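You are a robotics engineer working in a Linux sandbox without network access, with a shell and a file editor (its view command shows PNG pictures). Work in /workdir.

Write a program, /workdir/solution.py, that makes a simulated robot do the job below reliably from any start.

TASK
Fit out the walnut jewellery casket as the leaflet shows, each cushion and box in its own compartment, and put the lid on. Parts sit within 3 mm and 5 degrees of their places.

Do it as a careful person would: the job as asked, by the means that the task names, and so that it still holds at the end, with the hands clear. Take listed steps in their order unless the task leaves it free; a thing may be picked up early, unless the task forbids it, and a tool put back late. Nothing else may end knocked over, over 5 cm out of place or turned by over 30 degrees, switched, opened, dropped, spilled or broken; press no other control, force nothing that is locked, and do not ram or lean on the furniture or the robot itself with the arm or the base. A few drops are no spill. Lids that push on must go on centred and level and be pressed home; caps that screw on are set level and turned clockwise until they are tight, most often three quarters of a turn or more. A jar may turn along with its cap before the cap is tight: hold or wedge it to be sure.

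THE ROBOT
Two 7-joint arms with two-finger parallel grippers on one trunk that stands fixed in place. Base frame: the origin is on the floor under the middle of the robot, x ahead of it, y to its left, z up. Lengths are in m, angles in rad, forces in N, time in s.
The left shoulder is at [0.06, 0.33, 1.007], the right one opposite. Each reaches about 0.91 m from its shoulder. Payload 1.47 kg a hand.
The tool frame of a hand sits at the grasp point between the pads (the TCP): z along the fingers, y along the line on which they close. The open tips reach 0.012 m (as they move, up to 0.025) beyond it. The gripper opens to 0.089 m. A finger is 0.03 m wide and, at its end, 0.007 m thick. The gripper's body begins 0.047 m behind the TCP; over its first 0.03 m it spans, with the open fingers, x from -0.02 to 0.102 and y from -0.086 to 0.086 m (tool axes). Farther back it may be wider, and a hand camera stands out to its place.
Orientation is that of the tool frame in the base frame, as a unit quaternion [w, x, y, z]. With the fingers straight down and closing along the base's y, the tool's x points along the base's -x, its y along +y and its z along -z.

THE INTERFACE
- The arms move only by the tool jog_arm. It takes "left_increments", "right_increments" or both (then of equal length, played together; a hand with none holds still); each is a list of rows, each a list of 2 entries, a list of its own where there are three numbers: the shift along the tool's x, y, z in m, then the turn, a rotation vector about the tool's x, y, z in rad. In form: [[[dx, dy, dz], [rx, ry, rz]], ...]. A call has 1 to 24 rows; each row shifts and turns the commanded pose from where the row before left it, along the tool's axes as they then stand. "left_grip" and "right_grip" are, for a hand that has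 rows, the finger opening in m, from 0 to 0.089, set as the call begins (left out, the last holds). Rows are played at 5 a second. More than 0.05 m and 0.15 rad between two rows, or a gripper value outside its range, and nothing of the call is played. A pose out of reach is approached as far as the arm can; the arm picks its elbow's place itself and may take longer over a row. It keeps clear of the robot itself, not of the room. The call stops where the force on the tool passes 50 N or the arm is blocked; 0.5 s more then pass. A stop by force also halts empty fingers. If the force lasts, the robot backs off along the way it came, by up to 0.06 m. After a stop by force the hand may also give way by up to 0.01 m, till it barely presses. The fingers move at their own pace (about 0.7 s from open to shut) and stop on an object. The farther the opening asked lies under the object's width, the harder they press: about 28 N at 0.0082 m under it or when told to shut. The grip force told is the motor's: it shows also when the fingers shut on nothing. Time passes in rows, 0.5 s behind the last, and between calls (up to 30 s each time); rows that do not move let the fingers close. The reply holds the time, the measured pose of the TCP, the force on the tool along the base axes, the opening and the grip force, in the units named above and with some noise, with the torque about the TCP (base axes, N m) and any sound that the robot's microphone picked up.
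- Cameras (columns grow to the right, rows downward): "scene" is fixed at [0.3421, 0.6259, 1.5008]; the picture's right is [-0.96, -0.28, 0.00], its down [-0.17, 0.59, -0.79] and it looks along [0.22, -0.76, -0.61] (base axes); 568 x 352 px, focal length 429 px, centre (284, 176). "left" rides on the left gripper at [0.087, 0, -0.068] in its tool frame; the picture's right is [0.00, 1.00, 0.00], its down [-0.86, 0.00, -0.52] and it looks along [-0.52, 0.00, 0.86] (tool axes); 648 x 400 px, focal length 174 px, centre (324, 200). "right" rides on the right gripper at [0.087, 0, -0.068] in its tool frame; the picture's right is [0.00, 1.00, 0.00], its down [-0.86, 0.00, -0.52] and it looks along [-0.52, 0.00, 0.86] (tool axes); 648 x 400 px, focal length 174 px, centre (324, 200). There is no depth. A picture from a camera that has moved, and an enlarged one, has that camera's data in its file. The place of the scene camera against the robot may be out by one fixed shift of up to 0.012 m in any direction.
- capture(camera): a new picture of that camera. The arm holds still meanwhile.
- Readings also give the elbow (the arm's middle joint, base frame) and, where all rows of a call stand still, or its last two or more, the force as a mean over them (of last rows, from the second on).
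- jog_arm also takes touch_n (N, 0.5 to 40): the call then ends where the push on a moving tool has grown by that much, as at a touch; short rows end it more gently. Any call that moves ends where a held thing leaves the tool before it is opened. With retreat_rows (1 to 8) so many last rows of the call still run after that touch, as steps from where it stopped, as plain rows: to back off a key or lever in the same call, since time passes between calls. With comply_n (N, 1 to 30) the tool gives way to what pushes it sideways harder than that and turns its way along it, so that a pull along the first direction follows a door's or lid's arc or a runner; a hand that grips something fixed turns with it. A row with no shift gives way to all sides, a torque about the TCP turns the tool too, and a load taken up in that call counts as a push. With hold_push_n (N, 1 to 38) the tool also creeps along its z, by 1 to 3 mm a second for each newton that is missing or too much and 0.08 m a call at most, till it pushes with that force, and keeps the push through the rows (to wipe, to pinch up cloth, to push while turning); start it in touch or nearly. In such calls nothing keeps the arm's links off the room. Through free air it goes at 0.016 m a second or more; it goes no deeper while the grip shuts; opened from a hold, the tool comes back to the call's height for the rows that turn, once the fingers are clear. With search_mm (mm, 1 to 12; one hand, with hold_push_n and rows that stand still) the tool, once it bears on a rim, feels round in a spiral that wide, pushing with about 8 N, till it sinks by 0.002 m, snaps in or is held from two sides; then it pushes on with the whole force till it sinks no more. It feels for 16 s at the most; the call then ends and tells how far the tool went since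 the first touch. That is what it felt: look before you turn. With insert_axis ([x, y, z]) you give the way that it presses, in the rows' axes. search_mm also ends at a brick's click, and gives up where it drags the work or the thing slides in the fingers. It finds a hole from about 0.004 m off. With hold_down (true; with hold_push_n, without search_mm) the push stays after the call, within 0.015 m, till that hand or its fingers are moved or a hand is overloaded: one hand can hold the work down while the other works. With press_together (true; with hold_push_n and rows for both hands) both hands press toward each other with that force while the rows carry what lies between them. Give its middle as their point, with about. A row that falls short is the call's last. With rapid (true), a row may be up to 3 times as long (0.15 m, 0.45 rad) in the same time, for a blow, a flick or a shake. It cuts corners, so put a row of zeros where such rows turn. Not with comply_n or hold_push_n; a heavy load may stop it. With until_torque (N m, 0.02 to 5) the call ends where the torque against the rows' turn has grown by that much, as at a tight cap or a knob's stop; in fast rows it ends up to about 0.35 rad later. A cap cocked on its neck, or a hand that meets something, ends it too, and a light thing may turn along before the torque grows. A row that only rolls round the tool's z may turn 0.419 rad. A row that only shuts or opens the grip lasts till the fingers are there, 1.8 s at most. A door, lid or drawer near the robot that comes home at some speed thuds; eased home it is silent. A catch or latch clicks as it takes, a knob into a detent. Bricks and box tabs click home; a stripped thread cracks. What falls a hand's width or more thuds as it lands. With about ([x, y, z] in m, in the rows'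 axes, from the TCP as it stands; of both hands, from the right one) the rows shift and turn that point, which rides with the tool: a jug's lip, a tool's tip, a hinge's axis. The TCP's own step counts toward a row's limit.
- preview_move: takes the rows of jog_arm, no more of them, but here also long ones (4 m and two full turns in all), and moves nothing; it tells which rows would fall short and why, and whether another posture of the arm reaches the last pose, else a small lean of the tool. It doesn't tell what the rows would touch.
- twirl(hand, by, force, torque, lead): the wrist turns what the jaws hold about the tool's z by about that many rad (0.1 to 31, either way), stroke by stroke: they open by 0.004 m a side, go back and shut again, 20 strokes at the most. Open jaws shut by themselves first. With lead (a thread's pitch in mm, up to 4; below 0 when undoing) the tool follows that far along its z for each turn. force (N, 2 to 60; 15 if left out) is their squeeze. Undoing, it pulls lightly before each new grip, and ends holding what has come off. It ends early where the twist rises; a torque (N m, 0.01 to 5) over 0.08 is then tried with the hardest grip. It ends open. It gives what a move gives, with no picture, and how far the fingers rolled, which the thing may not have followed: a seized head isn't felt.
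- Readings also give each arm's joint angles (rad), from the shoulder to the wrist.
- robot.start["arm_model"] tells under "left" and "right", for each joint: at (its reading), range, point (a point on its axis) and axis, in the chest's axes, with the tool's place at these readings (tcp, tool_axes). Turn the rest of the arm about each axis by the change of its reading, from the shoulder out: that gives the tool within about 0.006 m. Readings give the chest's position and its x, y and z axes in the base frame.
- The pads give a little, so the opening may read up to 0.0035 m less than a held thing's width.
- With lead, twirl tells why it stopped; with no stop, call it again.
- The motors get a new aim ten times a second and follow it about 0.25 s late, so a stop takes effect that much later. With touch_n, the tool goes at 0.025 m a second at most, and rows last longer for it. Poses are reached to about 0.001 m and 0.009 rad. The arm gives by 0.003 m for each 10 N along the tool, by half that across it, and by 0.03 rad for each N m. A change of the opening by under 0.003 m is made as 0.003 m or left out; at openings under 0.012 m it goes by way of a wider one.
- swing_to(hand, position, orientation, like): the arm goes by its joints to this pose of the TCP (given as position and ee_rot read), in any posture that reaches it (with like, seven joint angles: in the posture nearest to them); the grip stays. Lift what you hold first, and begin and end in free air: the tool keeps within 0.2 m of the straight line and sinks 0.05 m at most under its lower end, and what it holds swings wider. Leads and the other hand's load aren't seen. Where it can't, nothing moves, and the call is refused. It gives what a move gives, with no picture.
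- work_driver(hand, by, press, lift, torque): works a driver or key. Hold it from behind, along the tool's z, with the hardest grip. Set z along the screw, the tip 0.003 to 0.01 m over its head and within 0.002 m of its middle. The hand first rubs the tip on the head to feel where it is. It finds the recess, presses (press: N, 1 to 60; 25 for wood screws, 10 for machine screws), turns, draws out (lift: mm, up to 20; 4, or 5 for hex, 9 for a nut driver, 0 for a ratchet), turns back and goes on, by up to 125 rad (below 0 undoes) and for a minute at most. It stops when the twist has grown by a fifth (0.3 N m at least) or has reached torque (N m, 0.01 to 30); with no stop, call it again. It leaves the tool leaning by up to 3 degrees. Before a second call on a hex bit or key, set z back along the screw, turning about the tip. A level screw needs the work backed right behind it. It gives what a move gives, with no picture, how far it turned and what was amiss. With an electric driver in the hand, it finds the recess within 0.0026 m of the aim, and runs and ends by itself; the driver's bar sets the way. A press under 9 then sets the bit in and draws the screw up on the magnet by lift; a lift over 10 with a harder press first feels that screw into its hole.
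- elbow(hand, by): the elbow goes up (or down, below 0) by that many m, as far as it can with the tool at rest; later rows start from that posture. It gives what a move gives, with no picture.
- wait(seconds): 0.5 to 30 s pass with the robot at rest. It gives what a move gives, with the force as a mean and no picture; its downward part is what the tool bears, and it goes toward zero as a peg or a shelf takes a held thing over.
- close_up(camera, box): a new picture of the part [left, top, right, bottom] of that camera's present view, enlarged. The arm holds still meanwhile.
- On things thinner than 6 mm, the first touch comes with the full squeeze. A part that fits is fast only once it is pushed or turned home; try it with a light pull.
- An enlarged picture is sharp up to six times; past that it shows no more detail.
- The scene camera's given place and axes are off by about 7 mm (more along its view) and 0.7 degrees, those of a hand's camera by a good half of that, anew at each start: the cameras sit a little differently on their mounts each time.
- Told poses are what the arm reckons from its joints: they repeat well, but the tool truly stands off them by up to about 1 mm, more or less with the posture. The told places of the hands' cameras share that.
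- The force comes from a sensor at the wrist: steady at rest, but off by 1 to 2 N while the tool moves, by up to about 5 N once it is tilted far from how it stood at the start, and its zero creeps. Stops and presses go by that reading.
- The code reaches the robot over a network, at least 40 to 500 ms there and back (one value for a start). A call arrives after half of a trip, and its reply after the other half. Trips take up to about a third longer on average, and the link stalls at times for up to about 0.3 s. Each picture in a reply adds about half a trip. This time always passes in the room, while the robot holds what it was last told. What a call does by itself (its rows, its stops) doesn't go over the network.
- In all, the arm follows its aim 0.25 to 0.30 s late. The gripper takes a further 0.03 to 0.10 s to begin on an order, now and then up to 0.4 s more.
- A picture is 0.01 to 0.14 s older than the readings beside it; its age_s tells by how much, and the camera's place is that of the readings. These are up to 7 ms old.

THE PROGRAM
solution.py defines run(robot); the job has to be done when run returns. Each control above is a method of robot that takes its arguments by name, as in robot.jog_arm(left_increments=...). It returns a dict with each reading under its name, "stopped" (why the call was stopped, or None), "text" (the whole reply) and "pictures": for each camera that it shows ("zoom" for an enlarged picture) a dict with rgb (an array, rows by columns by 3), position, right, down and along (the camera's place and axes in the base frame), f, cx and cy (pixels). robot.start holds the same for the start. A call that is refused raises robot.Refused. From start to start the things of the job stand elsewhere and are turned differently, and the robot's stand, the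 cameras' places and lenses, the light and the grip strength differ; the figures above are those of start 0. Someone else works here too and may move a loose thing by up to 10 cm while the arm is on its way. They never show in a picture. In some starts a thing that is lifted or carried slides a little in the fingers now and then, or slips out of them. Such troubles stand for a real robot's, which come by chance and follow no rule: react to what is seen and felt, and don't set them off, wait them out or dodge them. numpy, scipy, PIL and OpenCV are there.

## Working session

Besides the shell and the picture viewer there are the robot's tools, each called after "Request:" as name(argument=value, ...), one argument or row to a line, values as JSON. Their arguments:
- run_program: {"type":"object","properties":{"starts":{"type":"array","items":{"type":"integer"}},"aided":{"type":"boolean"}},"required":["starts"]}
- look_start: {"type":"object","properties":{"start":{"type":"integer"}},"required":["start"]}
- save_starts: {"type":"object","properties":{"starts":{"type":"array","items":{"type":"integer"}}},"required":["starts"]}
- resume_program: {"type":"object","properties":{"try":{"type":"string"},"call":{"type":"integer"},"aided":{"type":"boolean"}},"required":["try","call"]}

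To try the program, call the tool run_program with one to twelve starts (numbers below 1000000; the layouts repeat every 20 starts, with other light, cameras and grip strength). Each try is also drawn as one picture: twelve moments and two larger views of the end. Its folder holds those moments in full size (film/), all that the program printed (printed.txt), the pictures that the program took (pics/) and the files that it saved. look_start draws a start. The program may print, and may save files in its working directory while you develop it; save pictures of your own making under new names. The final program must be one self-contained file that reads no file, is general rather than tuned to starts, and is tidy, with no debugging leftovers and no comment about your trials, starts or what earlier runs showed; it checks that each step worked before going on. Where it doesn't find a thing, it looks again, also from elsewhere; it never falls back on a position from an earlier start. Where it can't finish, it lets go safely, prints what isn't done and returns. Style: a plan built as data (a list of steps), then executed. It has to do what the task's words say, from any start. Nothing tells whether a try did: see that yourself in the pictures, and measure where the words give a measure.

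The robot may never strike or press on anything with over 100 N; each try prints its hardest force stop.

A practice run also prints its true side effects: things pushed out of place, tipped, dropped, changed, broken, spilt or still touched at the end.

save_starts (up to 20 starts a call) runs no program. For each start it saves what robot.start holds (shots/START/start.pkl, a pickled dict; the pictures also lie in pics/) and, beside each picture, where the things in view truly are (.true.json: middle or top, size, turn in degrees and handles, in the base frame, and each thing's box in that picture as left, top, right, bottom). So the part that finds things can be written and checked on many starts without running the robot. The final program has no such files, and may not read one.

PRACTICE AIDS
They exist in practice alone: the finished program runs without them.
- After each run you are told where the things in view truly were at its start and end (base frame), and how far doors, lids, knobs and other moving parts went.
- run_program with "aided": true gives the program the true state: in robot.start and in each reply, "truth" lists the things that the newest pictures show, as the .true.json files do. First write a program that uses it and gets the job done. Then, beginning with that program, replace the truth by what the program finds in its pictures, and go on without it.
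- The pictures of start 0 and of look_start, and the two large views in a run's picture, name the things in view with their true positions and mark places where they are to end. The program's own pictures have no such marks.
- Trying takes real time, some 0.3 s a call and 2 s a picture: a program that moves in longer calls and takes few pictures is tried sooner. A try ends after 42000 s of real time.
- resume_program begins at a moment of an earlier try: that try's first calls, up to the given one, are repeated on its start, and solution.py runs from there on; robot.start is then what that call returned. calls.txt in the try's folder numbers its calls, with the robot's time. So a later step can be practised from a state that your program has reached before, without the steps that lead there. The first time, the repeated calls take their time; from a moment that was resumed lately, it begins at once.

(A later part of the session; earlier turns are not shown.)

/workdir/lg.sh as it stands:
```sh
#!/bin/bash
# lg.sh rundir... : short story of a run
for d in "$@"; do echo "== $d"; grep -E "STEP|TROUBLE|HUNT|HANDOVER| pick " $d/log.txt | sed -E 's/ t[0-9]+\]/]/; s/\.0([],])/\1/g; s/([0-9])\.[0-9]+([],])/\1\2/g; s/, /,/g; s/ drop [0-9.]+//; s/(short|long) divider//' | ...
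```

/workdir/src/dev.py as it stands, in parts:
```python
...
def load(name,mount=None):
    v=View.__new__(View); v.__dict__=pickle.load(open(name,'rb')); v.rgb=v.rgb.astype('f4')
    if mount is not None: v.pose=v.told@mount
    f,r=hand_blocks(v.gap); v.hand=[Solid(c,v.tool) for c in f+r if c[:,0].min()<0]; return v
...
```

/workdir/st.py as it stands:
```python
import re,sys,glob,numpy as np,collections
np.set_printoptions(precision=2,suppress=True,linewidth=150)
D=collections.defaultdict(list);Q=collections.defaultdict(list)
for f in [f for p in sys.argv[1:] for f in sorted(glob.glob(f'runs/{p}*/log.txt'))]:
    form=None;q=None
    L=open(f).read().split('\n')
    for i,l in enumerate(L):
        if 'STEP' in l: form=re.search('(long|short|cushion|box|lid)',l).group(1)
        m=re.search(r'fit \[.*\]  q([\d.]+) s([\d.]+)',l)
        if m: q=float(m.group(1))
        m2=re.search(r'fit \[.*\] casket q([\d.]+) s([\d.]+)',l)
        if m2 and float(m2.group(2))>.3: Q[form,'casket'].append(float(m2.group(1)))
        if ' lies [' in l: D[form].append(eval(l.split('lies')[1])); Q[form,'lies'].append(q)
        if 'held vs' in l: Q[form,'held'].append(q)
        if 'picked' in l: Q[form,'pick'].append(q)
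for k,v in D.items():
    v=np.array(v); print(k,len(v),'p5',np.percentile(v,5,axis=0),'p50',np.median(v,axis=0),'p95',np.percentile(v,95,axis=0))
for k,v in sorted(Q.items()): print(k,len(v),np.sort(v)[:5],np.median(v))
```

View /workdir/v/b.png

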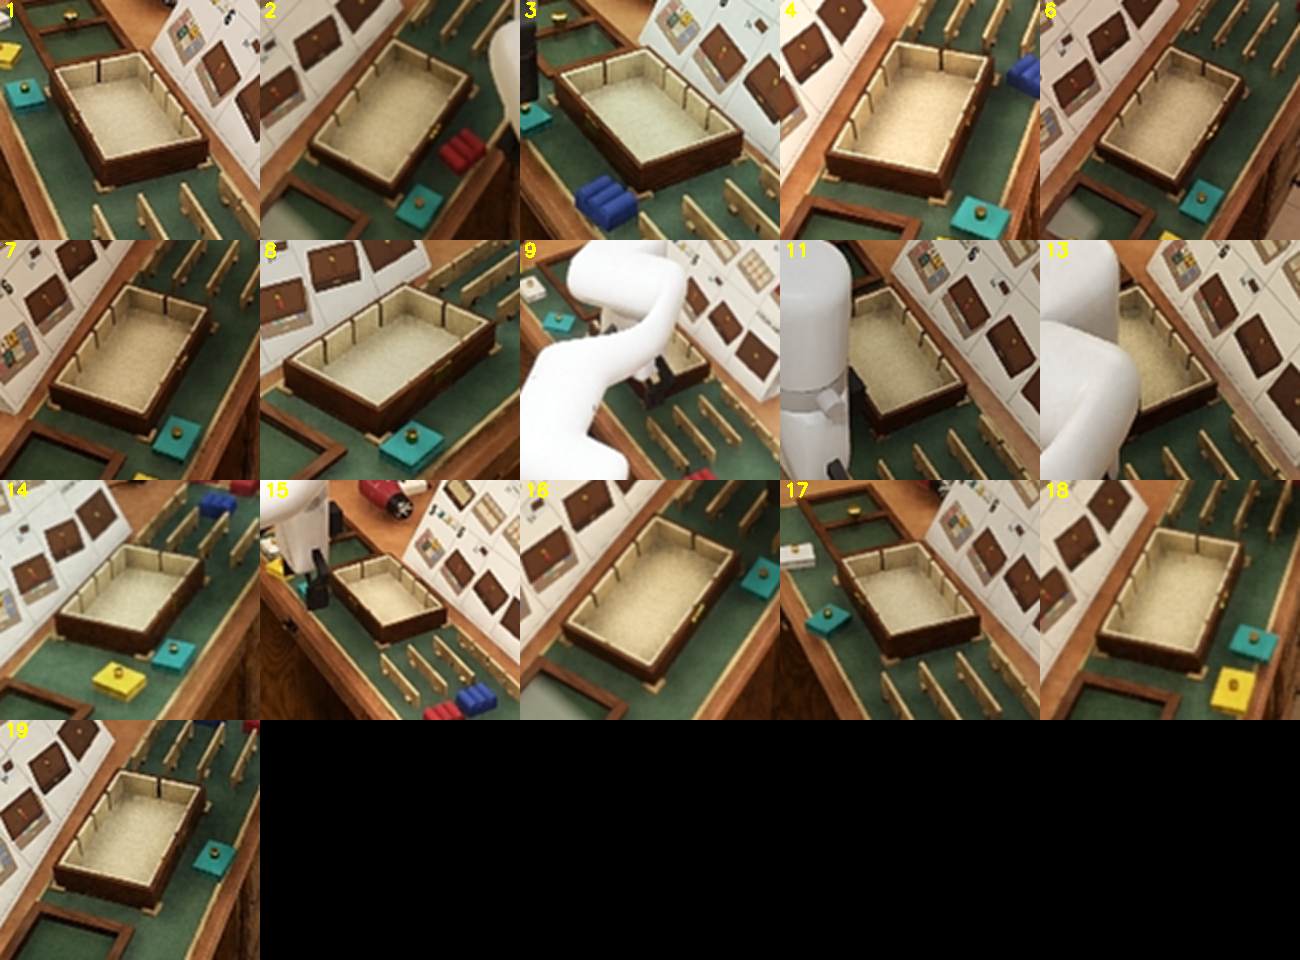

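Request:
run_program(
  starts=[200,201,202,203,206,208,215,217,218,219],
)

```text
start 200: the program ran to its end; ended at 814 s after 445 calls; force stops 0; side effects: none; picture: runs/026_start200/film.png
truly, at the start (base frame, m): long divider middle [0.72, -0.36, 0.845], turned -94.0 degrees; short divider middle [0.67, -0.322, 0.845], turned -94.0 degrees; short divider middle [0.615, -0.318, 0.845], turned -94.0 degrees; short divider middle [0.56, -0.314, 0.845], turned -94.0 degrees; ring cushion middle [0.553, -0.419, 0.845], turned -94.0 degrees; ring cushion middle [0.713, -0.505, 0.845], turned 166.0 degrees; ring cushion middle [0.643, -0.425, 0.845], turned -94.0 degrees; ring cushion middle [0.611, -0.489, 0.845], turned 0.0 degrees; enamel earring box middle [0.584, 0.195, 0.845], turned -4.0 degrees; enamel earring box middle [0.566, 0.119, 0.845], turned 38.0 degrees; enamel earring box middle [0.557, 0.031, 0.845], turned -107.0 degrees; glazed casket lid middle [0.7, 0.152, 0.848], turned -94.0 degrees; walnut jewellery casket middle [0.671, -0.101, 0.852], turned -94.0 degrees; casket work board middle [0.645, -0.13, 0.829], turned -94.0 degrees
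truly, at the end (base frame, m): long divider middle [0.672, -0.101, 0.851], turned -94.0 degrees; short divider middle [0.669, -0.151, 0.851], turned 176.0 degrees; short divider middle [0.675, -0.051, 0.851], turned 176.0 degrees; short divider middle [0.672, -0.101, 0.851], turned 176.0 degrees; ring cushion middle [0.708, -0.028, 0.851], turned -93.0 degrees; ring cushion middle [0.646, -0.024, 0.851], turned -96.0 degrees; ring cushion middle [0.635, -0.173, 0.851], turned -94.0 degrees; ring cushion middle [0.698, -0.178, 0.851], turned 87.0 degrees; enamel earring box middle [0.705, -0.079, 0.851], turned -94.0 degrees; enamel earring box middle [0.701, -0.129, 0.851], turned 86.0 degrees; enamel earring box middle [0.643, -0.074, 0.851], turned -94.0 degrees; glazed casket lid middle [0.673, -0.102, 0.886], turned -94.0 degrees
truly, parts that move: wide middle drawer slides from 0 (shut) to 240 (open) mm: 0 at the start, 0 to 0 on the way, 0 at the end; hair dryer switch turns from 0 (shut) to 50 (open) degrees: -0 at the start, -0 to -0 on the way, -0 at the end; roller drawer slides from 0 (shut) to 240 (open) mm: 0 at the start, 0 to 0 on the way, 0 at the end; curling wand switch turns from 0 (shut) to 50 (open) degrees: -0 at the start, -0 to -0 on the way, -0 at the end
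red cushion, front left: the red cushion is not where it was
The casket is fitted out and its lid is on.

start 201: the program ran to its end; ended at 913 s after 516 calls; force stops 0; side effects: none; picture: runs/026_start201/film.png
truly, at the start (base frame, m): long divider middle [0.699, -0.208, 0.855], turned -89.0 degrees; short divider middle [0.646, -0.174, 0.855], turned -89.0 degrees; short divider middle [0.591, -0.176, 0.855], turned -89.0 degrees; short divider middle [0.536, -0.177, 0.855], turned -89.0 degrees; ring cushion middle [0.538, -0.282, 0.855], turned -89.0 degrees; ring cushion middle [0.656, -0.365, 0.855], turned -43.0 degrees; ring cushion middle [0.628, -0.28, 0.855], turned -89.0 degrees; ring cushion middle [0.571, -0.398, 0.852], turned 11.0 degrees; enamel earring box middle [0.514, 0.362, 0.856], turned -156.0 degrees; enamel earring box middle [0.507, 0.258, 0.856], turned 56.0 degrees; enamel earring box middle [0.517, 0.143, 0.856], turned 1.0 degrees; glazed casket lid middle [0.632, 0.3, 0.858], turned -89.0 degrees; walnut jewellery casket middle [0.627, 0.045, 0.862], turned -89.0 degrees; casket work board middle [0.603, 0.015, 0.839], turned -89.0 degrees
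truly, at the end (base frame, m): long divider middle [0.628, 0.045, 0.861], turned -89.0 degrees; short divider middle [0.629, -0.005, 0.861], turned -178.0 degrees; short divider middle [0.628, 0.045, 0.861], turned -178.0 degrees; short divider middle [0.627, 0.095, 0.861], turned -178.0 degrees; ring cushion middle [0.594, 0.119, 0.861], turned -89.0 degrees; ring cushion middle [0.657, 0.121, 0.861], turned -89.0 degrees; ring cushion middle [0.661, -0.03, 0.861], turned -90.0 degrees; ring cushion middle [0.598, -0.031, 0.861], turned 93.0 degrees; enamel earring box middle [0.658, 0.071, 0.862], turned 91.0 degrees; enamel earring box middle [0.659, 0.021, 0.862], turned -89.0 degrees; enamel earring box middle [0.597, 0.069, 0.862], turned -89.0 degrees; glazed casket lid middle [0.628, 0.045, 0.896], turned -89.0 degrees; rose face cloth middle [0.624, -0.603, 0.831], its own corners [[0.738, -0.736, 0.831], [0.758, -0.498, 0.831], [0.517, -0.476, 0.831], [0.498, -0.714, 0.831]], 100% lying open
truly, parts that move: wide middle drawer slides from 0 (shut) to 240 (open) mm: 0 at the start, 0 to 0 on the way, 0 at the end; roller drawer slides from 0 (shut) to 240 (open) mm: 0 at the start, 0 to 0 on the way, 0 at the end; curling wand switch turns from 0 (shut) to 50 (open) degrees: -0 at the start, -0 to -0 on the way, -0 at the end
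short divider, middle slots: the right arm was stopped: stopped in row 7 (right hand): the held thin
blue cushion, back right: the right arm was stopped: stopped in row 19 (right hand): the held thing 
The casket is fitted out and its lid is on.

start 202: the program ran to its end; ended at 974 s after 490 calls; force stops 0; side effects: none; picture: runs/026_start202/film.png
truly, at the start (base frame, m): long divider middle [0.716, -0.212, 0.851], turned -86.0 degrees; short divider middle [0.662, -0.18, 0.851], turned -86.0 degrees; short divider middle [0.607, -0.184, 0.851], turned -86.0 degrees; short divider middle [0.552, -0.187, 0.851], turned -86.0 degrees; ring cushion middle [0.521, 0.027, 0.851], turned -12.0 degrees; ring cushion middle [0.653, -0.358, 0.851], turned -86.0 degrees; ring cushion middle [0.619, -0.293, 0.851], turned -12.0 degrees; ring cushion middle [0.586, -0.406, 0.847], turned 96.0 degrees; enamel earring box middle [0.496, 0.362, 0.851], turned -99.0 degrees; enamel earring box middle [0.514, 0.267, 0.851], turned 125.0 degrees; enamel earring box middle [0.522, 0.132, 0.851], turned 4.0 degrees; glazed casket lid middle [0.63, 0.294, 0.854], turned -86.0 degrees; walnut jewellery casket middle [0.635, 0.038, 0.858], turned -86.0 degrees; casket work board middle [0.613, 0.007, 0.834], turned -86.0 degrees
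truly, at the end (base frame, m): long divider middle [0.636, 0.038, 0.857], turned -86.0 degrees; short divider middle [0.639, -0.012, 0.857], turned -176.0 degrees; short divider middle [0.633, 0.088, 0.857], turned -176.0 degrees; short divider middle [0.636, 0.038, 0.857], turned -177.0 degrees; ring cushion middle [0.662, 0.115, 0.857], turned -86.0 degrees; ring cushion middle [0.599, 0.111, 0.857], turned -86.0 degrees; ring cushion middle [0.609, -0.039, 0.857], turned -87.0 degrees; ring cushion middle [0.671, -0.036, 0.857], turned 94.0 degrees; enamel earring box middle [0.666, 0.066, 0.857], turned 94.0 degrees; enamel earring box middle [0.669, 0.014, 0.857], turned 94.0 degrees; enamel earring box middle [0.603, 0.062, 0.857], turned -86.0 degrees; glazed casket lid middle [0.636, 0.037, 0.892], turned -87.0 degrees
truly, parts that move: wide middle drawer slides from 0 (shut) to 240 (open) mm: 0 at the start, 0 to 0 on the way, 0 at the end; curling wand switch turns from 0 (shut) to 50 (open) degrees: -0 at the start, -0 to -0 on the way, -0 at the end; roller drawer slides from 0 (shut) to 240 (open) mm: 0 at the start, 0 to 0 on the way, 0 at the end
teal box, front, second from the left: the left arm was stopped: stopped in row 5 (left hand): the h
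The casket is fitted out and its lid is on.

start 203: the program ran to its end; ended at 726 s after 454 calls; force stops 0; side effects: none; picture: runs/026_start203/film.png
truly, at the start (base frame, m): long divider middle [0.699, -0.142, 0.844], turned -84.0 degrees; short divider middle [0.643, -0.112, 0.844], turned -84.0 degrees; short divider middle [0.588, -0.118, 0.844], turned -84.0 degrees; short divider middle [0.534, -0.124, 0.844], turned -84.0 degrees; ring cushion middle [0.545, -0.228, 0.843], turned -84.0 degrees; ring cushion middle [0.642, -0.29, 0.843], turned -84.0 degrees; ring cushion middle [0.506, -0.016, 0.843], turned 19.0 degrees; ring cushion middle [0.552, -0.3, 0.843], turned -84.0 degrees; enamel earring box middle [0.471, 0.355, 0.844], turned -74.0 degrees; enamel earring box middle [0.472, 0.257, 0.844], turned -9.0 degrees; enamel earring box middle [0.476, 0.173, 0.844], turned 16.0 degrees; glazed casket lid middle [0.591, 0.36, 0.847], turned -84.0 degrees; walnut jewellery casket middle [0.607, 0.105, 0.851], turned -84.0 degrees; casket work board middle [0.586, 0.073, 0.827], turned -84.0 degrees
truly, at the end (base frame, m): long divider middle [0.607, 0.105, 0.85], turned -84.0 degrees; short divider middle [0.613, 0.055, 0.85], turned -174.0 degrees; short divider middle [0.603, 0.155, 0.85], turned -174.0 degrees; short divider middle [0.608, 0.105, 0.85], turned -174.0 degrees; ring cushion middle [0.63, 0.183, 0.849], turned -84.0 degrees; ring cushion middle [0.568, 0.176, 0.849], turned -84.0 degrees; ring cushion middle [0.585, 0.026, 0.849], turned 96.0 degrees; ring cushion middle [0.646, 0.033, 0.849], turned -83.0 degrees; enamel earring box middle [0.637, 0.133, 0.85], turned 96.0 degrees; enamel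 earring box middle [0.64, 0.083, 0.85], turned -84.0 degrees; enamel earring box middle [0.573, 0.126, 0.85], turned -84.0 degrees; glazed casket lid middle [0.607, 0.105, 0.885], turned -84.0 degrees; rose face cloth middle [0.656, -0.542, 0.82], its own corners [[0.78, -0.665, 0.82], [0.781, -0.426, 0.82], [0.539, -0.423, 0.82], [0.539, -0.662, 0.82]], 100% lying open
truly, parts that move: wide middle drawer slides from 0 (shut) to 240 (open) mm: 0 at the start, 0 to 0 on the way, 0 at the end; curling wand switch turns from 0 (shut) to 50 (open) degrees: -0 at the start, -0 to -0 on the way, -0 at the end; clip drawer slides from 0 (shut) to 240 (open) mm: 0 at the start, 0 to 0 on the way, 0 at the end
The casket is fitted out and its lid is on.

start 206: the program ran to its end; ended at 1054 s after 503 calls; force stops 0; side effects: none; picture: runs/026_start206/film.png
truly, at the start (base frame, m): long divider middle [0.716, -0.125, 0.849], turned -85.0 degrees; short divider middle [0.661, -0.095, 0.849], turned -85.0 degrees; short divider middle [0.607, -0.1, 0.849], turned -85.0 degrees; short divider middle [0.552, -0.105, 0.849], turned -85.0 degrees; ring cushion middle [0.561, -0.21, 0.849], turned -85.0 degrees; ring cushion middle [0.733, -0.297, 0.849], turned 110.0 degrees; ring cushion middle [0.768, -0.179, 0.843], turned -178.0 degrees; ring cushion middle [0.645, -0.28, 0.849], turned -165.0 degrees; enamel earring box middle [0.483, 0.493, 0.846], turned -77.0 degrees; enamel earring box middle [0.503, 0.307, 0.85], turned 5.0 degrees; enamel earring box middle [0.512, 0.213, 0.85], turned 5.0 degrees; glazed casket lid middle [0.616, 0.378, 0.852], turned -85.0 degrees; walnut jewellery casket middle [0.628, 0.123, 0.856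], turned -85.0 degrees; casket work board middle [0.606, 0.091, 0.833], turned -85.0 degrees
truly, at the end (base frame, m): long divider middle [0.629, 0.122, 0.855], turned -85.0 degrees; short divider middle [0.634, 0.073, 0.855], turned -175.0 degrees; short divider middle [0.624, 0.172, 0.855], turned 5.0 degrees; short divider middle [0.629, 0.123, 0.855], turned -175.0 degrees; ring cushion middle [0.654, 0.2, 0.855], turned -85.0 degrees; ring cushion middle [0.591, 0.195, 0.855], turned 95.0 degrees; ring cushion middle [0.604, 0.044, 0.855], turned -85.0 degrees; ring cushion middle [0.666, 0.051, 0.855], turned -85.0 degrees; enamel earring box middle [0.658, 0.15, 0.856], turned 95.0 degrees; enamel earring box middle [0.662, 0.099, 0.856], turned -85.0 degrees; enamel earring box middle [0.595, 0.144, 0.856], turned -85.0 degrees; glazed casket lid middle [0.629, 0.123, 0.89], turned -85.0 degrees; rose face cloth middle [0.669, -0.525, 0.825], its own corners [[0.791, -0.649, 0.825], [0.795, -0.41, 0.825], [0.554, -0.404, 0.825], [0.55, -0.643, 0.825]], 100% lying open
truly, parts that move: wide middle drawer slides from 0 (shut) to 240 (open) mm: 0 at the start, 0 to 0 on the way, 0 at the end; curling wand switch turns from 0 (shut) to 50 (open) degrees: -0 at the start, -0 to -0 on the way, -0 at the end; roller drawer slides from 0 (shut) to 240 (open) mm: 0 at the start, 0 to 0 on the way, 0 at the end
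white box, back, second from the left: the left arm was stopped: stopped in row 17 (left hand): the 
The casket is fitted out and its lid is on.

start 208: the program ran to its end; ended at 904 s after 477 calls; force stops 0; side effects: none; picture: runs/026_start208/film.png
truly, at the start (base frame, m): long divider middle [0.7, -0.127, 0.839], turned -86.0 degrees; short divider middle [0.645, -0.096, 0.839], turned -86.0 degrees; short divider middle [0.591, -0.1, 0.839], turned -86.0 degrees; short divider middle [0.536, -0.103, 0.839], turned -86.0 degrees; ring cushion middle [0.543, -0.208, 0.839], turned -86.0 degrees; ring cushion middle [0.745, -0.297, 0.837], turned 61.0 degrees; ring cushion middle [0.633, -0.202, 0.839], turned -86.0 degrees; ring cushion middle [0.532, -0.321, 0.837], turned 42.0 degrees; enamel earring box middle [0.483, 0.473, 0.839], turned 100.0 degrees; enamel earring box middle [0.482, 0.346, 0.839], turned 75.0 degrees; enamel earring box middle [0.503, 0.215, 0.839], turned 4.0 degrees; glazed casket lid middle [0.61, 0.378, 0.842], turned -86.0 degrees; walnut jewellery casket middle [0.617, 0.123, 0.846], turned -86.0 degrees; casket work board middle [0.595, 0.091, 0.823], turned -86.0 degrees; wide middle drawer middle [0.594, 0.287, 0.709], slid to 0.0 (shut 0.0, open 0.24)
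truly, at the end (base frame, m): long divider middle [0.617, 0.123, 0.845], turned -86.0 degrees; short divider middle [0.621, 0.074, 0.845], turned -176.0 degrees; short divider middle [0.614, 0.173, 0.845], turned 3.0 degrees; short divider middle [0.618, 0.124, 0.845], turned -176.0 degrees; ring cushion middle [0.643, 0.199, 0.845], turned -86.0 degrees; ring cushion middle [0.58, 0.196, 0.845], turned 93.0 degrees; ring cushion middle [0.59, 0.046, 0.845], turned -87.0 degrees; ring cushion middle [0.653, 0.05, 0.845], turned 93.0 degrees; enamel earring box middle [0.648, 0.15, 0.845], turned 94.0 degrees; enamel earring box middle [0.65, 0.1, 0.845], turned 94.0 degrees; enamel earring box middle [0.585, 0.146, 0.845], turned -86.0 degrees; glazed casket lid middle [0.618, 0.123, 0.88], turned -86.0 degrees; rose face cloth middle [0.643, -0.525, 0.815], its own corners [[0.763, -0.653, 0.815], [0.772, -0.414, 0.815], [0.53, -0.402, 0.815], [0.521, -0.641, 0.815]], 100% lying open
truly, parts that move: wide middle drawer slides from 0 (shut) to 240 (open) mm: 0 at the start, 0 to 0 on the way, 0 at the end; roller drawer slides from 0 (shut) to 240 (open) mm: 0 at the start, 0 to 0 on the way, 0 at the end; curling wand switch turns from 0 (shut) to 50 (open) degrees: -0 at the start, -0 to -0 on the way, -0 at the end
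The casket is fitted out and its lid is on.

start 215: the program ran to its end; ended at 830 s after 463 calls; force stops 0; side effects: none; picture: runs/026_start215/film.png
truly, at the start (base frame, m): long divider middle [0.692, -0.154, 0.851], turned -85.0 degrees; short divider middle [0.637, -0.123, 0.851], turned -85.0 degrees; short divider middle [0.582, -0.128, 0.851], turned -85.0 degrees; short divider middle [0.528, -0.132, 0.851], turned -85.0 degrees; ring cushion middle [0.554, -0.247, 0.851], turned 93.0 degrees; ring cushion middle [0.691, -0.342, 0.847], turned -100.0 degrees; ring cushion middle [0.626, -0.229, 0.851], turned -85.0 degrees; ring cushion middle [0.542, -0.333, 0.851], turned 10.0 degrees; enamel earring box middle [0.476, 0.376, 0.852], turned 5.0 degrees; enamel earring box middle [0.464, 0.29, 0.852], turned 28.0 degrees; enamel earring box middle [0.491, 0.186, 0.852], turned 5.0 degrees; glazed casket lid middle [0.596, 0.35, 0.854], turned -85.0 degrees; walnut jewellery casket middle [0.606, 0.095, 0.858], turned -85.0 degrees; casket work board middle [0.584, 0.063, 0.835], turned -85.0 degrees
truly, at the end (base frame, m): long divider middle [0.607, 0.095, 0.857], turned -85.0 degrees; short divider middle [0.611, 0.045, 0.857], turned -175.0 degrees; short divider middle [0.603, 0.145, 0.857], turned -175.0 degrees; short divider middle [0.607, 0.094, 0.857], turned -175.0 degrees; ring cushion middle [0.57, 0.167, 0.857], turned 94.0 degrees; ring cushion middle [0.632, 0.171, 0.857], turned -85.0 degrees; ring cushion middle [0.582, 0.018, 0.857], turned -86.0 degrees; ring cushion middle [0.644, 0.022, 0.857], turned 94.0 degrees; enamel earring box middle [0.636, 0.122, 0.858], turned -85.0 degrees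; enamel earring box middle [0.64, 0.073, 0.858], turned -86.0 degrees; enamel earring box middle [0.574, 0.116, 0.858], turned -85.0 degrees; glazed casket lid middle [0.606, 0.095, 0.892], turned -86.0 degrees; rose face cloth middle [0.64, -0.553, 0.827], its own corners [[0.762, -0.679, 0.827], [0.768, -0.44, 0.827], [0.526, -0.431, 0.827], [0.52, -0.67, 0.827]], 100% lying open
truly, parts that move: wide middle drawer slides from 0 (shut) to 240 (open) mm: 0 at the start, 0 to 0 on the way, 0 at the end; roller drawer slides from 0 (shut) to 240 (open) mm: 0 at the start, 0 to 0 on the way, 0 at the end; curling wand switch turns from 0 (shut) to 50 (open) degrees: -0 at the start, -0 to -0 on the way, -0 at the end; clip drawer slides from 0 (shut) to 240 (open) mm: 0 at the start, 0 to 0 on the way, 0 at the end
short divider, middle slots: the right arm was stopped: stopped in row 7 (right hand): the held thin
The casket is fitted out and its lid is on.

start 217: the program ran to its end; ended at 744 s after 439 calls; force stops 0; side effects: none; picture: runs/026_start217/film.png
truly, at the start (base frame, m): long divider middle [0.737, -0.133, 0.846], turned -89.0 degrees; short divider middle [0.685, -0.099, 0.846], turned -89.0 degrees; short divider middle [0.63, -0.099, 0.846], turned -89.0 degrees; short divider middle [0.575, -0.1, 0.846], turned -89.0 degrees; ring cushion middle [0.556, -0.246, 0.846], turned 24.0 degrees; ring cushion middle [0.748, -0.303, 0.846], turned 53.0 degrees; ring cushion middle [0.666, -0.204, 0.846], turned -89.0 degrees; ring cushion middle [0.559, -0.33, 0.84], turned -93.0 degrees; enamel earring box middle [0.553, 0.308, 0.847], turned -100.0 degrees; enamel earring box middle [0.552, 0.507, 0.842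], turned 175.0 degrees; enamel earring box middle [0.548, 0.123, 0.847], turned 120.0 degrees; glazed casket lid middle [0.676, 0.376, 0.849], turned -89.0 degrees; casket work board middle [0.645, 0.091, 0.83], turned -89.0 degrees; walnut jewellery casket middle [0.668, 0.121, 0.853], turned -89.0 degrees
truly, at the end (base frame, m): long divider middle [0.67, 0.121, 0.852], turned -89.0 degrees; short divider middle [0.671, 0.071, 0.852], turned -179.0 degrees; short divider middle [0.67, 0.17, 0.852], turned 1.0 degrees; short divider middle [0.67, 0.121, 0.852], turned 1.0 degrees; ring cushion middle [0.7, 0.197, 0.852], turned 91.0 degrees; ring cushion middle [0.637, 0.196, 0.852], turned 91.0 degrees; ring cushion middle [0.639, 0.045, 0.852], turned -89.0 degrees; ring cushion middle [0.702, 0.046, 0.852], turned -89.0 degrees; enamel earring box middle [0.701, 0.145, 0.853], turned 91.0 degrees; enamel earring box middle [0.702, 0.095, 0.853], turned 91.0 degrees; enamel earring box middle [0.638, 0.145, 0.853], turned 91.0 degrees; glazed casket lid middle [0.67, 0.12, 0.887], turned -89.0 degrees; rose face cloth middle [0.658, -0.528, 0.822], its own corners [[0.77, -0.662, 0.822], [0.793, -0.424, 0.822], [0.553, -0.399, 0.822], [0.53, -0.636, 0.822]], 100% lying open
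truly, parts that move: roller drawer slides from 0 (shut) to 240 (open) mm: 0 at the start, 0 to 0 on the way, 0 at the end; wide middle drawer slides from 0 (shut) to 240 (open) mm: 0 at the start, 0 to 0 on the way, 0 at the end; curling wand switch turns from 0 (shut) to 50 (open) degrees: -0 at the start, -0 to -0 on the way, -0 at the end
The casket is fitted out and its lid is on.

start 218: the program ran to its end; ended at 1103 s after 607 calls; force stops 0; side effects: none; picture: runs/026_start218/film.png
truly, at the start (base frame, m): long divider middle [0.691, -0.173, 0.852], turned -96.0 degrees; short divider middle [0.643, -0.132, 0.852], turned -96.0 degrees; short divider middle [0.588, -0.126, 0.852], turned -96.0 degrees; short divider middle [0.534, -0.12, 0.852], turned -96.0 degrees; ring cushion middle [0.522, -0.225, 0.852], turned -96.0 degrees; ring cushion middle [0.586, -0.356, 0.846], turned -105.0 degrees; ring cushion middle [0.641, -0.263, 0.852], turned -15.0 degrees; ring cushion middle [0.515, -0.296, 0.852], turned -96.0 degrees; enamel earring box middle [0.572, 0.428, 0.852], turned 172.0 degrees; enamel earring box middle [0.547, 0.223, 0.852], turned 175.0 degrees; enamel earring box middle [0.533, 0.146, 0.852], turned 78.0 degrees; glazed casket lid middle [0.691, 0.34, 0.855], turned -96.0 degrees; casket work board middle [0.626, 0.061, 0.836], turned -96.0 degrees; walnut jewellery casket middle [0.653, 0.088, 0.859], turned -96.0 degrees
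truly, at the end (base frame, m): long divider middle [0.653, 0.089, 0.858], turned -96.0 degrees; short divider middle [0.659, 0.139, 0.858], turned 174.0 degrees; short divider middle [0.654, 0.089, 0.858], turned 174.0 degrees; short divider middle [0.648, 0.039, 0.858], turned 174.0 degrees; ring cushion middle [0.693, 0.159, 0.858], turned -96.0 degrees; ring cushion middle [0.63, 0.166, 0.858], turned 84.0 degrees; ring cushion middle [0.677, 0.01, 0.858], turned -96.0 degrees; ring cushion middle [0.614, 0.017, 0.858], turned -96.0 degrees; enamel earring box middle [0.688, 0.111, 0.858], turned 84.0 degrees; enamel earring box middle [0.682, 0.061, 0.858], turned 84.0 degrees; enamel earring box middle [0.625, 0.117, 0.858], turned 84.0 degrees; glazed casket lid middle [0.654, 0.088, 0.893], turned -96.0 degrees; rose face cloth middle [0.566, -0.555, 0.828], its own corners [[0.661, -0.701, 0.828], [0.712, -0.468, 0.828], [0.476, -0.414, 0.828], [0.426, -0.648, 0.828]], 100% lying open
truly, parts that move: wide middle drawer slides from 0 (shut) to 240 (open) mm: 0 at the start, 0 to 0 on the way, 0 at the end; hair dryer switch turns from 0 (shut) to 50 (open) degrees: -0 at the start, -0 to -0 on the way, -0 at the end; curling wand switch turns from 0 (shut) to 50 (open) degrees: -0 at the start, -0 to -0 on the way, -0 at the end; roller drawer slides from 0 (shut) to 240 (open) mm: 0 at the start, 0 to 0 on the way, 0 at the end
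short divider, right slots: the right arm was stopped: stopped in row 6 (right hand): the held thing
short divider, left slots: the right arm was stopped: stopped in row 5 (right hand): the held thing 
blue cushion, front right: the right arm was stopped: stopped in row 16 (right hand): the held thing
yellow box, back, third from the left: the yellow box is not where it was
The casket is fitted out and its lid is on.

start 219: the program ran to its end; ended at 1056 s after 476 calls; force stops 0; side effects: none; picture: runs/026_start219/film.png
truly, at the start (base frame, m): long divider middle [0.671, -0.251, 0.848], turned -96.0 degrees; short divider middle [0.623, -0.211, 0.848], turned -96.0 degrees; short divider middle [0.568, -0.206, 0.848], turned -96.0 degrees; short divider middle [0.514, -0.2, 0.848], turned -96.0 degrees; ring cushion middle [0.503, -0.305, 0.848], turned -96.0 degrees; ring cushion middle [0.692, -0.411, 0.845], turned -146.0 degrees; ring cushion middle [0.593, -0.314, 0.848], turned -96.0 degrees; ring cushion middle [0.606, -0.399, 0.848], turned 27.0 degrees; enamel earring box middle [0.557, 0.396, 0.847], turned -30.0 degrees; enamel earring box middle [0.548, 0.258, 0.849], turned -9.0 degrees; enamel earring box middle [0.513, 0.023, 0.849], turned 167.0 degrees; glazed casket lid middle [0.667, 0.262, 0.851], turned -96.0 degrees; casket work board middle [0.604, -0.018, 0.832], turned -96.0 degrees; walnut jewellery casket middle [0.631, 0.009, 0.855], turned -96.0 degrees; roller drawer middle [0.587, -0.326, 0.7], slid to 0.0 (shut 0.0, open 0.24)
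truly, at the end (base frame, m): long divider middle [0.632, 0.009, 0.854], turned -96.0 degrees; short divider middle [0.627, -0.041, 0.854], turned 174.0 degrees; short divider middle [0.632, 0.009, 0.854], turned 174.0 degrees; short divider middle [0.637, 0.06, 0.854], turned 174.0 degrees; ring cushion middle [0.608, 0.088, 0.854], turned -96.0 degrees; ring cushion middle [0.67, 0.081, 0.854], turned -96.0 degrees; ring cushion middle [0.592, -0.062, 0.854], turned -95.0 degrees; ring cushion middle [0.655, -0.068, 0.854], turned 84.0 degrees; enamel earring box middle [0.665, 0.032, 0.855], turned -96.0 degrees; enamel earring box middle [0.66, -0.02, 0.855], turned -96.0 degrees; enamel earring box middle [0.604, 0.037, 0.855], turned 84.0 degrees; glazed casket lid middle [0.632, 0.009, 0.889], turned -96.0 degrees; rose face cloth middle [0.55, -0.634, 0.824], its own corners [[0.646, -0.78, 0.824], [0.695, -0.546, 0.824], [0.459, -0.494, 0.824], [0.41, -0.729, 0.824]], 100% lying open
truly, parts that move: roller drawer slides from 0 (shut) to 240 (open) mm: 0 at the start, 0 to 0 on the way, 0 at the end; wide middle drawer slides from 0 (shut) to 240 (open) mm: 0 at the start, 0 to 0 on the way, 0 at the end; hair dryer switch turns from 0 (shut) to 50 (open) degrees: -0 at the start, -0 to -0 on the way, -0 at the end; curling wand switch turns from 0 (shut) to 50 (open) degrees: -0 at the start, -0 to -0 on the way, -0 at the end
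short divider, left slots: the right arm was stopped: stopped in row 9 (right hand): the held thing 
The casket is fitted out and its lid is on.
```

```bash
cd /workdir; for s in 201 202 206 215 218 219; do echo "== $s"; ./lg.sh runs/026_start$s | awk '/STEP/{if(t)printf "%s",buf; buf="";t=0} {buf=buf $0 "\n"} /TROUBLE|HUNT/{t=1} END{if(t)printf "%s",buf}' | cut -c1-112; done; python st.py 026 | tail -19
```

```text
== 201
[c114] STEP ,middle slots
[c118]  pick [-97,-220,0,0,0,90] right at [-27,0,42] head 0 lean 10 w 0.005 0.019
[c127] TROUBLE the right arm was stopped: stopped in row 7 (right hand): the held thing left the tool; the comma
[c138]  HUNT 45  ([-97,-221,15],'yaw',90,'tilt',1)
[c146]  pick [-42,-220,0,0,0,90] right at [-27,0,42] head 0 lean 10 w 0.005 0.019
[c184] STEP ,left slots
[c192]  HUNT 65  ([-97,-221,14],'yaw',90,'tilt',1)
[c192]  pick [-97,-221,-1,-1,-1,90] right at [-27,0,42] head 0 lean 10 w 0.005 0.019
[c230] STEP blue cushion,back right
[c234]  pick blue cushion[-68,-437,-3,12,-18,99] right at [0,-0,45] head 180 lean 10 w 0.043000000000000003 0.05
[c246] TROUBLE the right arm was stopped: stopped in row 19 (right hand): the held thing left the tool; the comm
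[c257]  HUNT 85 blue cushion ([1,-207,19],'yaw',-29,'tilt',15)
[c265]  pick blue cushion[-8,-325,0,0,0,0] right at [-0,0,45] head 0 lean 10 w 0.043000000000000003 0.057
[c290] STEP blue cushion,front right
[c298]  HUNT 101 blue cushion ([1,-207,19],'yaw',-29,'tilt',15)
[c298]  pick blue cushion[3,-204,5,15,-4,-29] right at [0,0,43] head 0 lean 0 w 0.043000000000000003 0.057
== 202
[c325] STEP teal box,front,second from the left
[c331]  pick teal box[-108,100,0,0,0,90] left at [0,0,47] head -105 lean 0 w 0.0128 0.0268
[c342] TROUBLE the left arm was stopped: stopped in row 5 (left hand): the held thing left the tool; the command
[c353]  HUNT 117 teal box ([-108,100,10],'yaw',84,'tilt',1)
[c365]  HUNT 123 teal box ([-108,100,10],'yaw',84,'tilt',0)
[c365]  pick teal box[-108,100,0,0,0,84] left at [0,0,47] head -105 lean 0 w 0.0128 0.0268
== 206
[c400] STEP white box,back,second from the left
[c404]  pick white box[-112,376,-3,-24,1,6] left at [0,0,47] head 75 lean 0 w 0.0128 0.0268
[c416] TROUBLE the left arm was stopped: stopped in row 17 (left hand): the held thing left the tool; the comman
[c427]  HUNT 140 white box ([5,189,23],'yaw',-158,'tilt',2)
[c439]  HUNT 146 white box ([5,189,23],'yaw',-158,'tilt',3)
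[c439]  pick white box[5,188,13,1,-3,-158] left at [0,0,47] head 75 lean 0 w 0.0128 0.0268
== 215
[c114] STEP ,middle slots
[c118]  pick [-42,-220,-1,0,0,90] right at [-27,0,42] head 0 lean 10 w 0.005 0.019
[c128] TROUBLE the right arm was stopped: stopped in row 7 (right hand): the held thing left the tool; the comma
[c139]  HUNT 45  ([-59,-203,8],'yaw',-90,'tilt',114)
[c147]  pick [-97,-220,-1,0,0,90] right at [-27,0,42] head 0 lean 10 w 0.005 0.019
[c173] STEP ,left slots
[c181]  HUNT 61  ([-59,-203,8],'yaw',90,'tilt',114)
[c181]  HANDOVER [-66,-16,136,-120,-12,-34] [-23,16,163,118,-22,29]
[c184]  pick [-45,-203,14,-87,-87,56] right at [-8,-16,8] head 180 lean 0 w 0.029440046944657027 0.0434
[c199]  pick [-50,-15,124,-56,-26,-19] left at [40,0,40] head 0 lean 0 w 0.005 0.019
== 218
[c97] STEP ,right slots
[c101]  pick [13,-220,0,0,0,90] right at [-27,0,42] head 0 lean 10 w 0.005 0.019
[c111] TROUBLE the right arm was stopped: stopped in row 6 (right hand): the held thing left the tool; the comma
[c123]  HUNT 39  None
[c131]  pick [-97,-220,0,0,0,90] right at [-27,0,42] head 0 lean 10 w 0.005 0.019
[c197] STEP ,left slots
[c211]  HUNT 71  ([13,-222,13],'yaw',90,'tilt',2)
[c220]  HUNT 75  ([13,-220,14],'yaw',90,'tilt',1)
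[c220]  pick [13,-220,-1,-1,-1,90] right at [-41,0,43] head 0 lean 20 w 0.005 0.019
[c230] TROUBLE the right arm was stopped: stopped in row 5 (right hand): the held thing left the tool; the comma
[c243]  HUNT 81  ([-3,-76,14],'yaw',0,'tilt',90)
[c256]  HUNT 87  ([14,-226,14],'yaw',-90,'tilt',3)
[c256]  pick [15,-226,-1,2,-3,-90] right at [41,-0,43] head 180 lean 20 w 0.005 0.019
[c309] STEP blue cushion,front right
[c313]  pick blue cushion[-97,-397,0,0,0,0] right at [-0,0,45] head 0 lean 10 w 0.043000000000000003 0.057
[c323] TROUBLE the right arm was stopped: stopped in row 16 (right hand): the held thing left the tool; the comm
[c334]  HUNT 113 blue cushion ([1,-217,14],'yaw',180,'tilt',2)
[c349]  HUNT 119 blue cushion ([1,-217,14],'yaw',180,'tilt',0)
[c349]  pick blue cushion[1,-217,-1,-1,0,180] right at [0,-0,45] head 180 lean 10 w 0.043000000000000003 0.057
[c493] STEP yellow box,back,third from the left
[c497]  pick yellow box[-121,122,0,0,0,91] left at [0,0,49] head -90 lean 10 w 0.0128 0.0268
[c499] TROUBLE the yellow box is not where it was
[c504]  pick yellow box[-91,160,0,0,0,91] left at [0,0,49] head -90 lean 10 w 0.0128 0.0268
== 219
[c142] STEP ,left slots
[c146]  pick [-96,-220,-1,0,0,90] right at [-27,0,42] head 0 lean 10 w 0.005 0.019
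[c158] TROUBLE the right arm was stopped: stopped in row 9 (right hand): the held thing left the tool; the comma
[c169]  HUNT 55  None
[c186]  HUNT 63  None
[c198]  HUNT 69  None
[c206]  pick [-67,-186,0,0,0,79] right at [-27,0,42] head 0 lean 10 w 0.005 0.019
('box', 'casket') 204 [0.87 0.87 0.87 0.87 0.88] 0.93
('box', 'held') 71 [0.58 0.63 0.64 0.7  0.7 ] 0.85
('box', 'lies') 30 [0.07 0.13 0.18 0.31 0.34] 0.755
('box', 'pick') 32 [0.77 0.83 0.85 0.85 0.85] 0.9
('cushion', 'casket') 268 [0.72 0.72 0.75 0.8  0.82] 0.91
('cushion', 'held') 96 [0.57 0.63 0.64 0.65 0.65] 0.78
('cushion', 'lies') 42 [0.28 0.29 0.3  0.34 0.36] 0.82
('cushion', 'pick') 42 [0.81 0.86 0.88 0.88 0.89] 0.975
('lid', 'held') 29 [0.83 0.83 0.85 0.86 0.86] 0.91
('lid', 'lies') 10 [0.91 0.92 0.95 0.95 0.95] 0.955
('lid', 'pick') 10 [0.87 0.87 0.89 0.9  0.9 ] 0.9
('long', 'casket') 76 [0.72 0.72 0.74 0.79 0.79] 0.91
('long', 'held') 28 [0.54 0.57 0.59 0.66 0.67] 0.76
('long', 'lies') 10 [0.9  0.9  0.93 0.94 0.94] 0.945
('long', 'pick') 10 [0.69 0.72 0.73 0.87 0.91] 0.915
('short', 'casket') 225 [0.73 0.77 0.79 0.81 0.81] 0.89
('short', 'held') 80 [0.69 0.7  0.7  0.72 0.72] 0.795
('short', 'lies') 30 [0.91 0.95 0.95 0.95 0.96] 0.96
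('short', 'pick') 36 [0.8  0.82 0.86 0.94 0.97] 1.0
```

```bash
cd /workdir && cat t15.py; export OMP_NUM_THREADS=1 OPENBLAS_NUM_THREADS=1; cat lib.py | head -40; cat src/dev.py
```

```text
from lib import *
import sys,glob,time
def options(f,extra=()):
    B,views,(space,hints),(kind,)=bench_from(f)
    hunt, screens, out = Hunt(views, kind, B, space), B.screens(), []
    roughs = hunt.likeliest(4) + [hint @ frame(hunt.middle) for hint in [*hints,*extra]]
    for rough, roll in itertools.product(roughs, (0, np.pi)):
        pose = rough @ frame(rotation=rot([roll, 0, 0])) @ frame(-hunt.middle)
        fit = fit_outline(views, kind.patches, pose, (6, 6, 6, 10, 10, 10), screens, (6, 4, 2.5, 1.5, 1, 0.7), rough)
        local = np.float32([inv(B.base) @ fit.pose @ frame(hunt.middle)])
        colour = hunt.colour_score(local[:, :3, 3], local[:, :3, :3])[0]
        edges = hunt.edge_score(local[:, :3, 3], local[:, :3, :3], 2)[0]
        marks = mark_score(views, kind, fit.pose, screens)
        qs=[round(fit_outline([v],kind.patches,fit.pose,(.01,)*6,screens,(.7,)).quality,2) for v in views]
        out.append((fit.quality+colour+edges+2*marks,f"{np.round(local[0,:3,3]*1e3).astype(int).tolist()} yaw {yaw_of(local[0])/DEG:.0f} tilt {tilt_of(fit.pose)/DEG:.0f} q{fit.quality:.2f} c{colour:.2f} e{edges:.2f} m{marks:.2f} {np.array(qs)}"))
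    return sorted(out,reverse=True)
if __name__=='__main__':
    for f in sys.argv[1:]:
        print(f)
        for s,t in options(f)[:6]: print('  ',round(s,2),t)
import os
for _m in 'geo parts view fit stray arm bench grasp job dev'.split():
    if os.path.exists(f'/workdir/src/{_m}.py'): exec(compile(open(f'/workdir/src/{_m}.py').read(),f'src/{_m}.py','exec'))
KIND={k.name:k for k in ALL_KINDS}
def bench_from(f):
    st,vs,area,kinds=pickle.load(open(f,'rb'))
    B=Bench(st['base'],{kind: sum(step.kind is kind for step in PLAN) for kind in ALL_KINDS})
    def S(d): s=Solid.__new__(Solid); s.__dict__=d; return s
    B.things=[Thing(KIND[n],p,pl) for n,p,pl in st['things']]; B.leaflet=S(st['leaflet']); B.blocks=[S(d) for d in st['holders']]
    return B,[load(f'{os.path.dirname(f)}/v{n:03d}.pkl') for n in vs],area,[KIND[k] for k in kinds]
import pickle
_n=[0]
def keep(v,name):
    d={k:x for k,x in v.__dict__.items() if k!='hand'}; d['rgb']=np.clip(v.rgb,0,255).astype('u1')
    pickle.dump(d,open(name+'.pkl','wb')); return v
def load(name,mount=None):
    v=View.__new__(View); v.__dict__=pickle.load(open(name,'rb')); v.rgb=v.rgb.astype('f4')
    if mount is not None: v.pose=v.told@mount
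    f,r=hand_blocks(v.gap); v.hand=[Solid(c,v.tool) for c in f+r if c[:,0].min()<0]; return v
def show(a,tag=''):
    print(tag,a.side,a.pose[:3,3].round(4),'F',a.force,'T',a.torque,'gap',a.gap,a.squeeze,'q7',a.joints,a.stopped)
def tw(p): return (to_twist(p)/[MM,MM,MM,DEG,DEG,DEG]).round(2).tolist()
def draw(v,items,screens=()):
    im=np.clip(v.rgb,0,255).astype('u1')[:,:,::-1].copy()
    for patches,pose in items:
        for pa in patches:
            P,N,S=outline(v,pa,pose,screens)
            for u in v.project(apply(pose,P[S])): cv2.circle(im,tuple((u*16).astype(int)),9,(255,0,255),-1,cv2.LINE_AA,4)
    return im
```

```bash
cd /workdir && export OMP_NUM_THREADS=1 OPENBLAS_NUM_THREADS=1; (python t15.py runs/026_start218/hunt039.pkl runs/026_start218/hunt081.pkl > /tmp/a.txt &  python t15.py runs/026_start219/hunt055.pkl runs/026_start219/hunt063.pkl > /tmp/b.txt; wait); cat /tmp/a.txt /tmp/b.txt; awk '/^\[c169 /,/^\[c206 /' runs/026_start219/log.txt | grep -E "scan|HUNT" | cut -c1-260
python - <<'P'
from lib import *
ims=[np.clip(load(f'runs/026_start{s}/v{n:03d}.pkl').rgb,0,255).astype('u1')[:,:,::-1] for s,n in ((218,39),(218,42),(218,81),(218,84),(219,55),(219,58))]
ims=[cv2.resize(i,(648,400)) for i in ims]
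cv2.imwrite('v/a.png',np.vstack([np.hstack(ims[i:i+2]) for i in (0,2,4)]))
P
```

```text
runs/026_start218/hunt039.pkl
   2.7 [13, -220, 15] yaw -90 tilt 1 q0.95 c0.97 e0.80 m-0.01 [0.95 0.98 0.97 1.  ]
   2.42 [58, -3, 30] yaw -89 tilt 9 q0.47 c0.84 e0.67 m0.22 [0.45 0.5  0.89 0.73]
   2.42 [13, -221, 15] yaw -90 tilt 179 q0.80 c0.97 e0.81 m-0.08 [0.8  0.8  0.85 0.88]
   1.96 [59, -5, 28] yaw -89 tilt 170 q0.47 c0.62 e0.62 m0.13 [0.48 0.44 0.84 0.91]
   1.92 [58, 10, 26] yaw 89 tilt 4 q0.67 c0.74 e0.58 m-0.03 [0.83 0.68 0.78 0.83]
   1.72 [60, 18, 22] yaw 90 tilt 174 q0.78 c0.66 e0.38 m-0.05 [0.91 0.92 0.84 0.83]
runs/026_start218/hunt081.pkl
   2.73 [13, -225, 15] yaw 90 tilt 1 q0.95 c0.98 e0.80 m0.00 [0.97 0.95 0.96 1.  ]
   2.73 [13, -225, 15] yaw -90 tilt 1 q0.95 c0.97 e0.80 m0.01 [0.97 0.95 0.96 1.  ]
   2.72 [13, -225, 15] yaw -90 tilt 1 q0.95 c0.97 e0.80 m0.00 [0.97 0.95 0.96 1.  ]
   2.43 [13, -226, 15] yaw -90 tilt 179 q0.75 c0.97 e0.81 m-0.05 [0.79 0.76 0.85 0.87]
   2.21 [-8, -76, 12] yaw -180 tilt 100 q0.43 c0.95 e0.62 m0.11 [0.52 0.63 0.51 0.  ]
   2.11 [11, -225, 30] yaw 90 tilt 170 q0.68 c0.92 e0.63 m-0.06 [0.68 0.71 0.7  0.71]
runs/026_start219/hunt055.pkl
   2.61 [-67, -185, 15] yaw -101 tilt 0 q0.84 c0.92 e0.86 m-0.00 [0.98 0.85 0.92 0.83]
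   2.6 [-67, -185, 15] yaw -101 tilt 0 q0.84 c0.92 e0.86 m-0.01 [0.98 0.85 0.92 0.84]
   2.32 [-68, -185, 15] yaw -101 tilt 180 q0.63 c0.94 e0.86 m-0.05 [0.83 0.63 0.74 0.69]
   2.01 [-63, -160, 15] yaw 79 tilt 0 q0.59 c0.88 e0.69 m-0.07 [0.58 0.73 0.85 0.65]
   1.91 [-66, -185, 25] yaw -100 tilt 169 q0.40 c0.85 e0.66 m0.00 [0.54 0.43 0.37 0.81]
   1.63 [-137, -345, 34] yaw 90 tilt 45 q0.35 c0.80 e0.62 m-0.07 [0.86 0.74 0.46 0.  ]
runs/026_start219/hunt063.pkl
   2.45 [-68, -185, 15] yaw 79 tilt 0 q0.76 c0.96 e0.83 m-0.05 [0.79 0.89 1.   0.76]
   2.45 [-68, -185, 15] yaw -101 tilt 0 q0.76 c0.96 e0.83 m-0.05 [0.79 0.89 1.   0.76]
   2.45 [-68, -185, 15] yaw 79 tilt 0 q0.76 c0.96 e0.83 m-0.05 [0.79 0.89 1.   0.76]
   2.09 [-68, -185, 16] yaw -101 tilt 179 q0.43 c0.97 e0.84 m-0.08 [0.67 0.81 0.92 0.43]
   2.09 [-68, -184, 16] yaw 79 tilt 179 q0.44 c0.97 e0.84 m-0.08 [0.62 0.77 0.92 0.45]
   2.03 [-68, -184, 16] yaw 79 tilt 180 q0.39 c0.97 e0.83 m-0.08 [0.58 0.78 0.93 0.4 ]
[c169 t387]  HUNT 55 short divider None
[c178 t413]  scan [61, 62] 3s teal box[-120, 2, 0, 0, 0, 83]
[c186 t431]  HUNT 63 short divider None
[c190 t446]  scan [67, 68] 3s lid[10, 255, 0, 0, 0, 0] teal box[-120, 2, 0, 0, 0, 83] yellow box[-108, 239, 0, 0, 0, 87]
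[c198 t463]  HUNT 69 short divider None
[c202 t479]  scan [73, 74] 3s red cushion[-97, -325, 0, 0, 0, 0] blue cushion[-7, -325, 0, 0, 0, 0] teal box[-119, 2, 0, 0, 0, 83] short divider[-67, -185, 0, 0, 0, 79]
[c206 t490]  scan [75, 76] 0s short divider[-67, -186, 0, 0, 0, 79]
```

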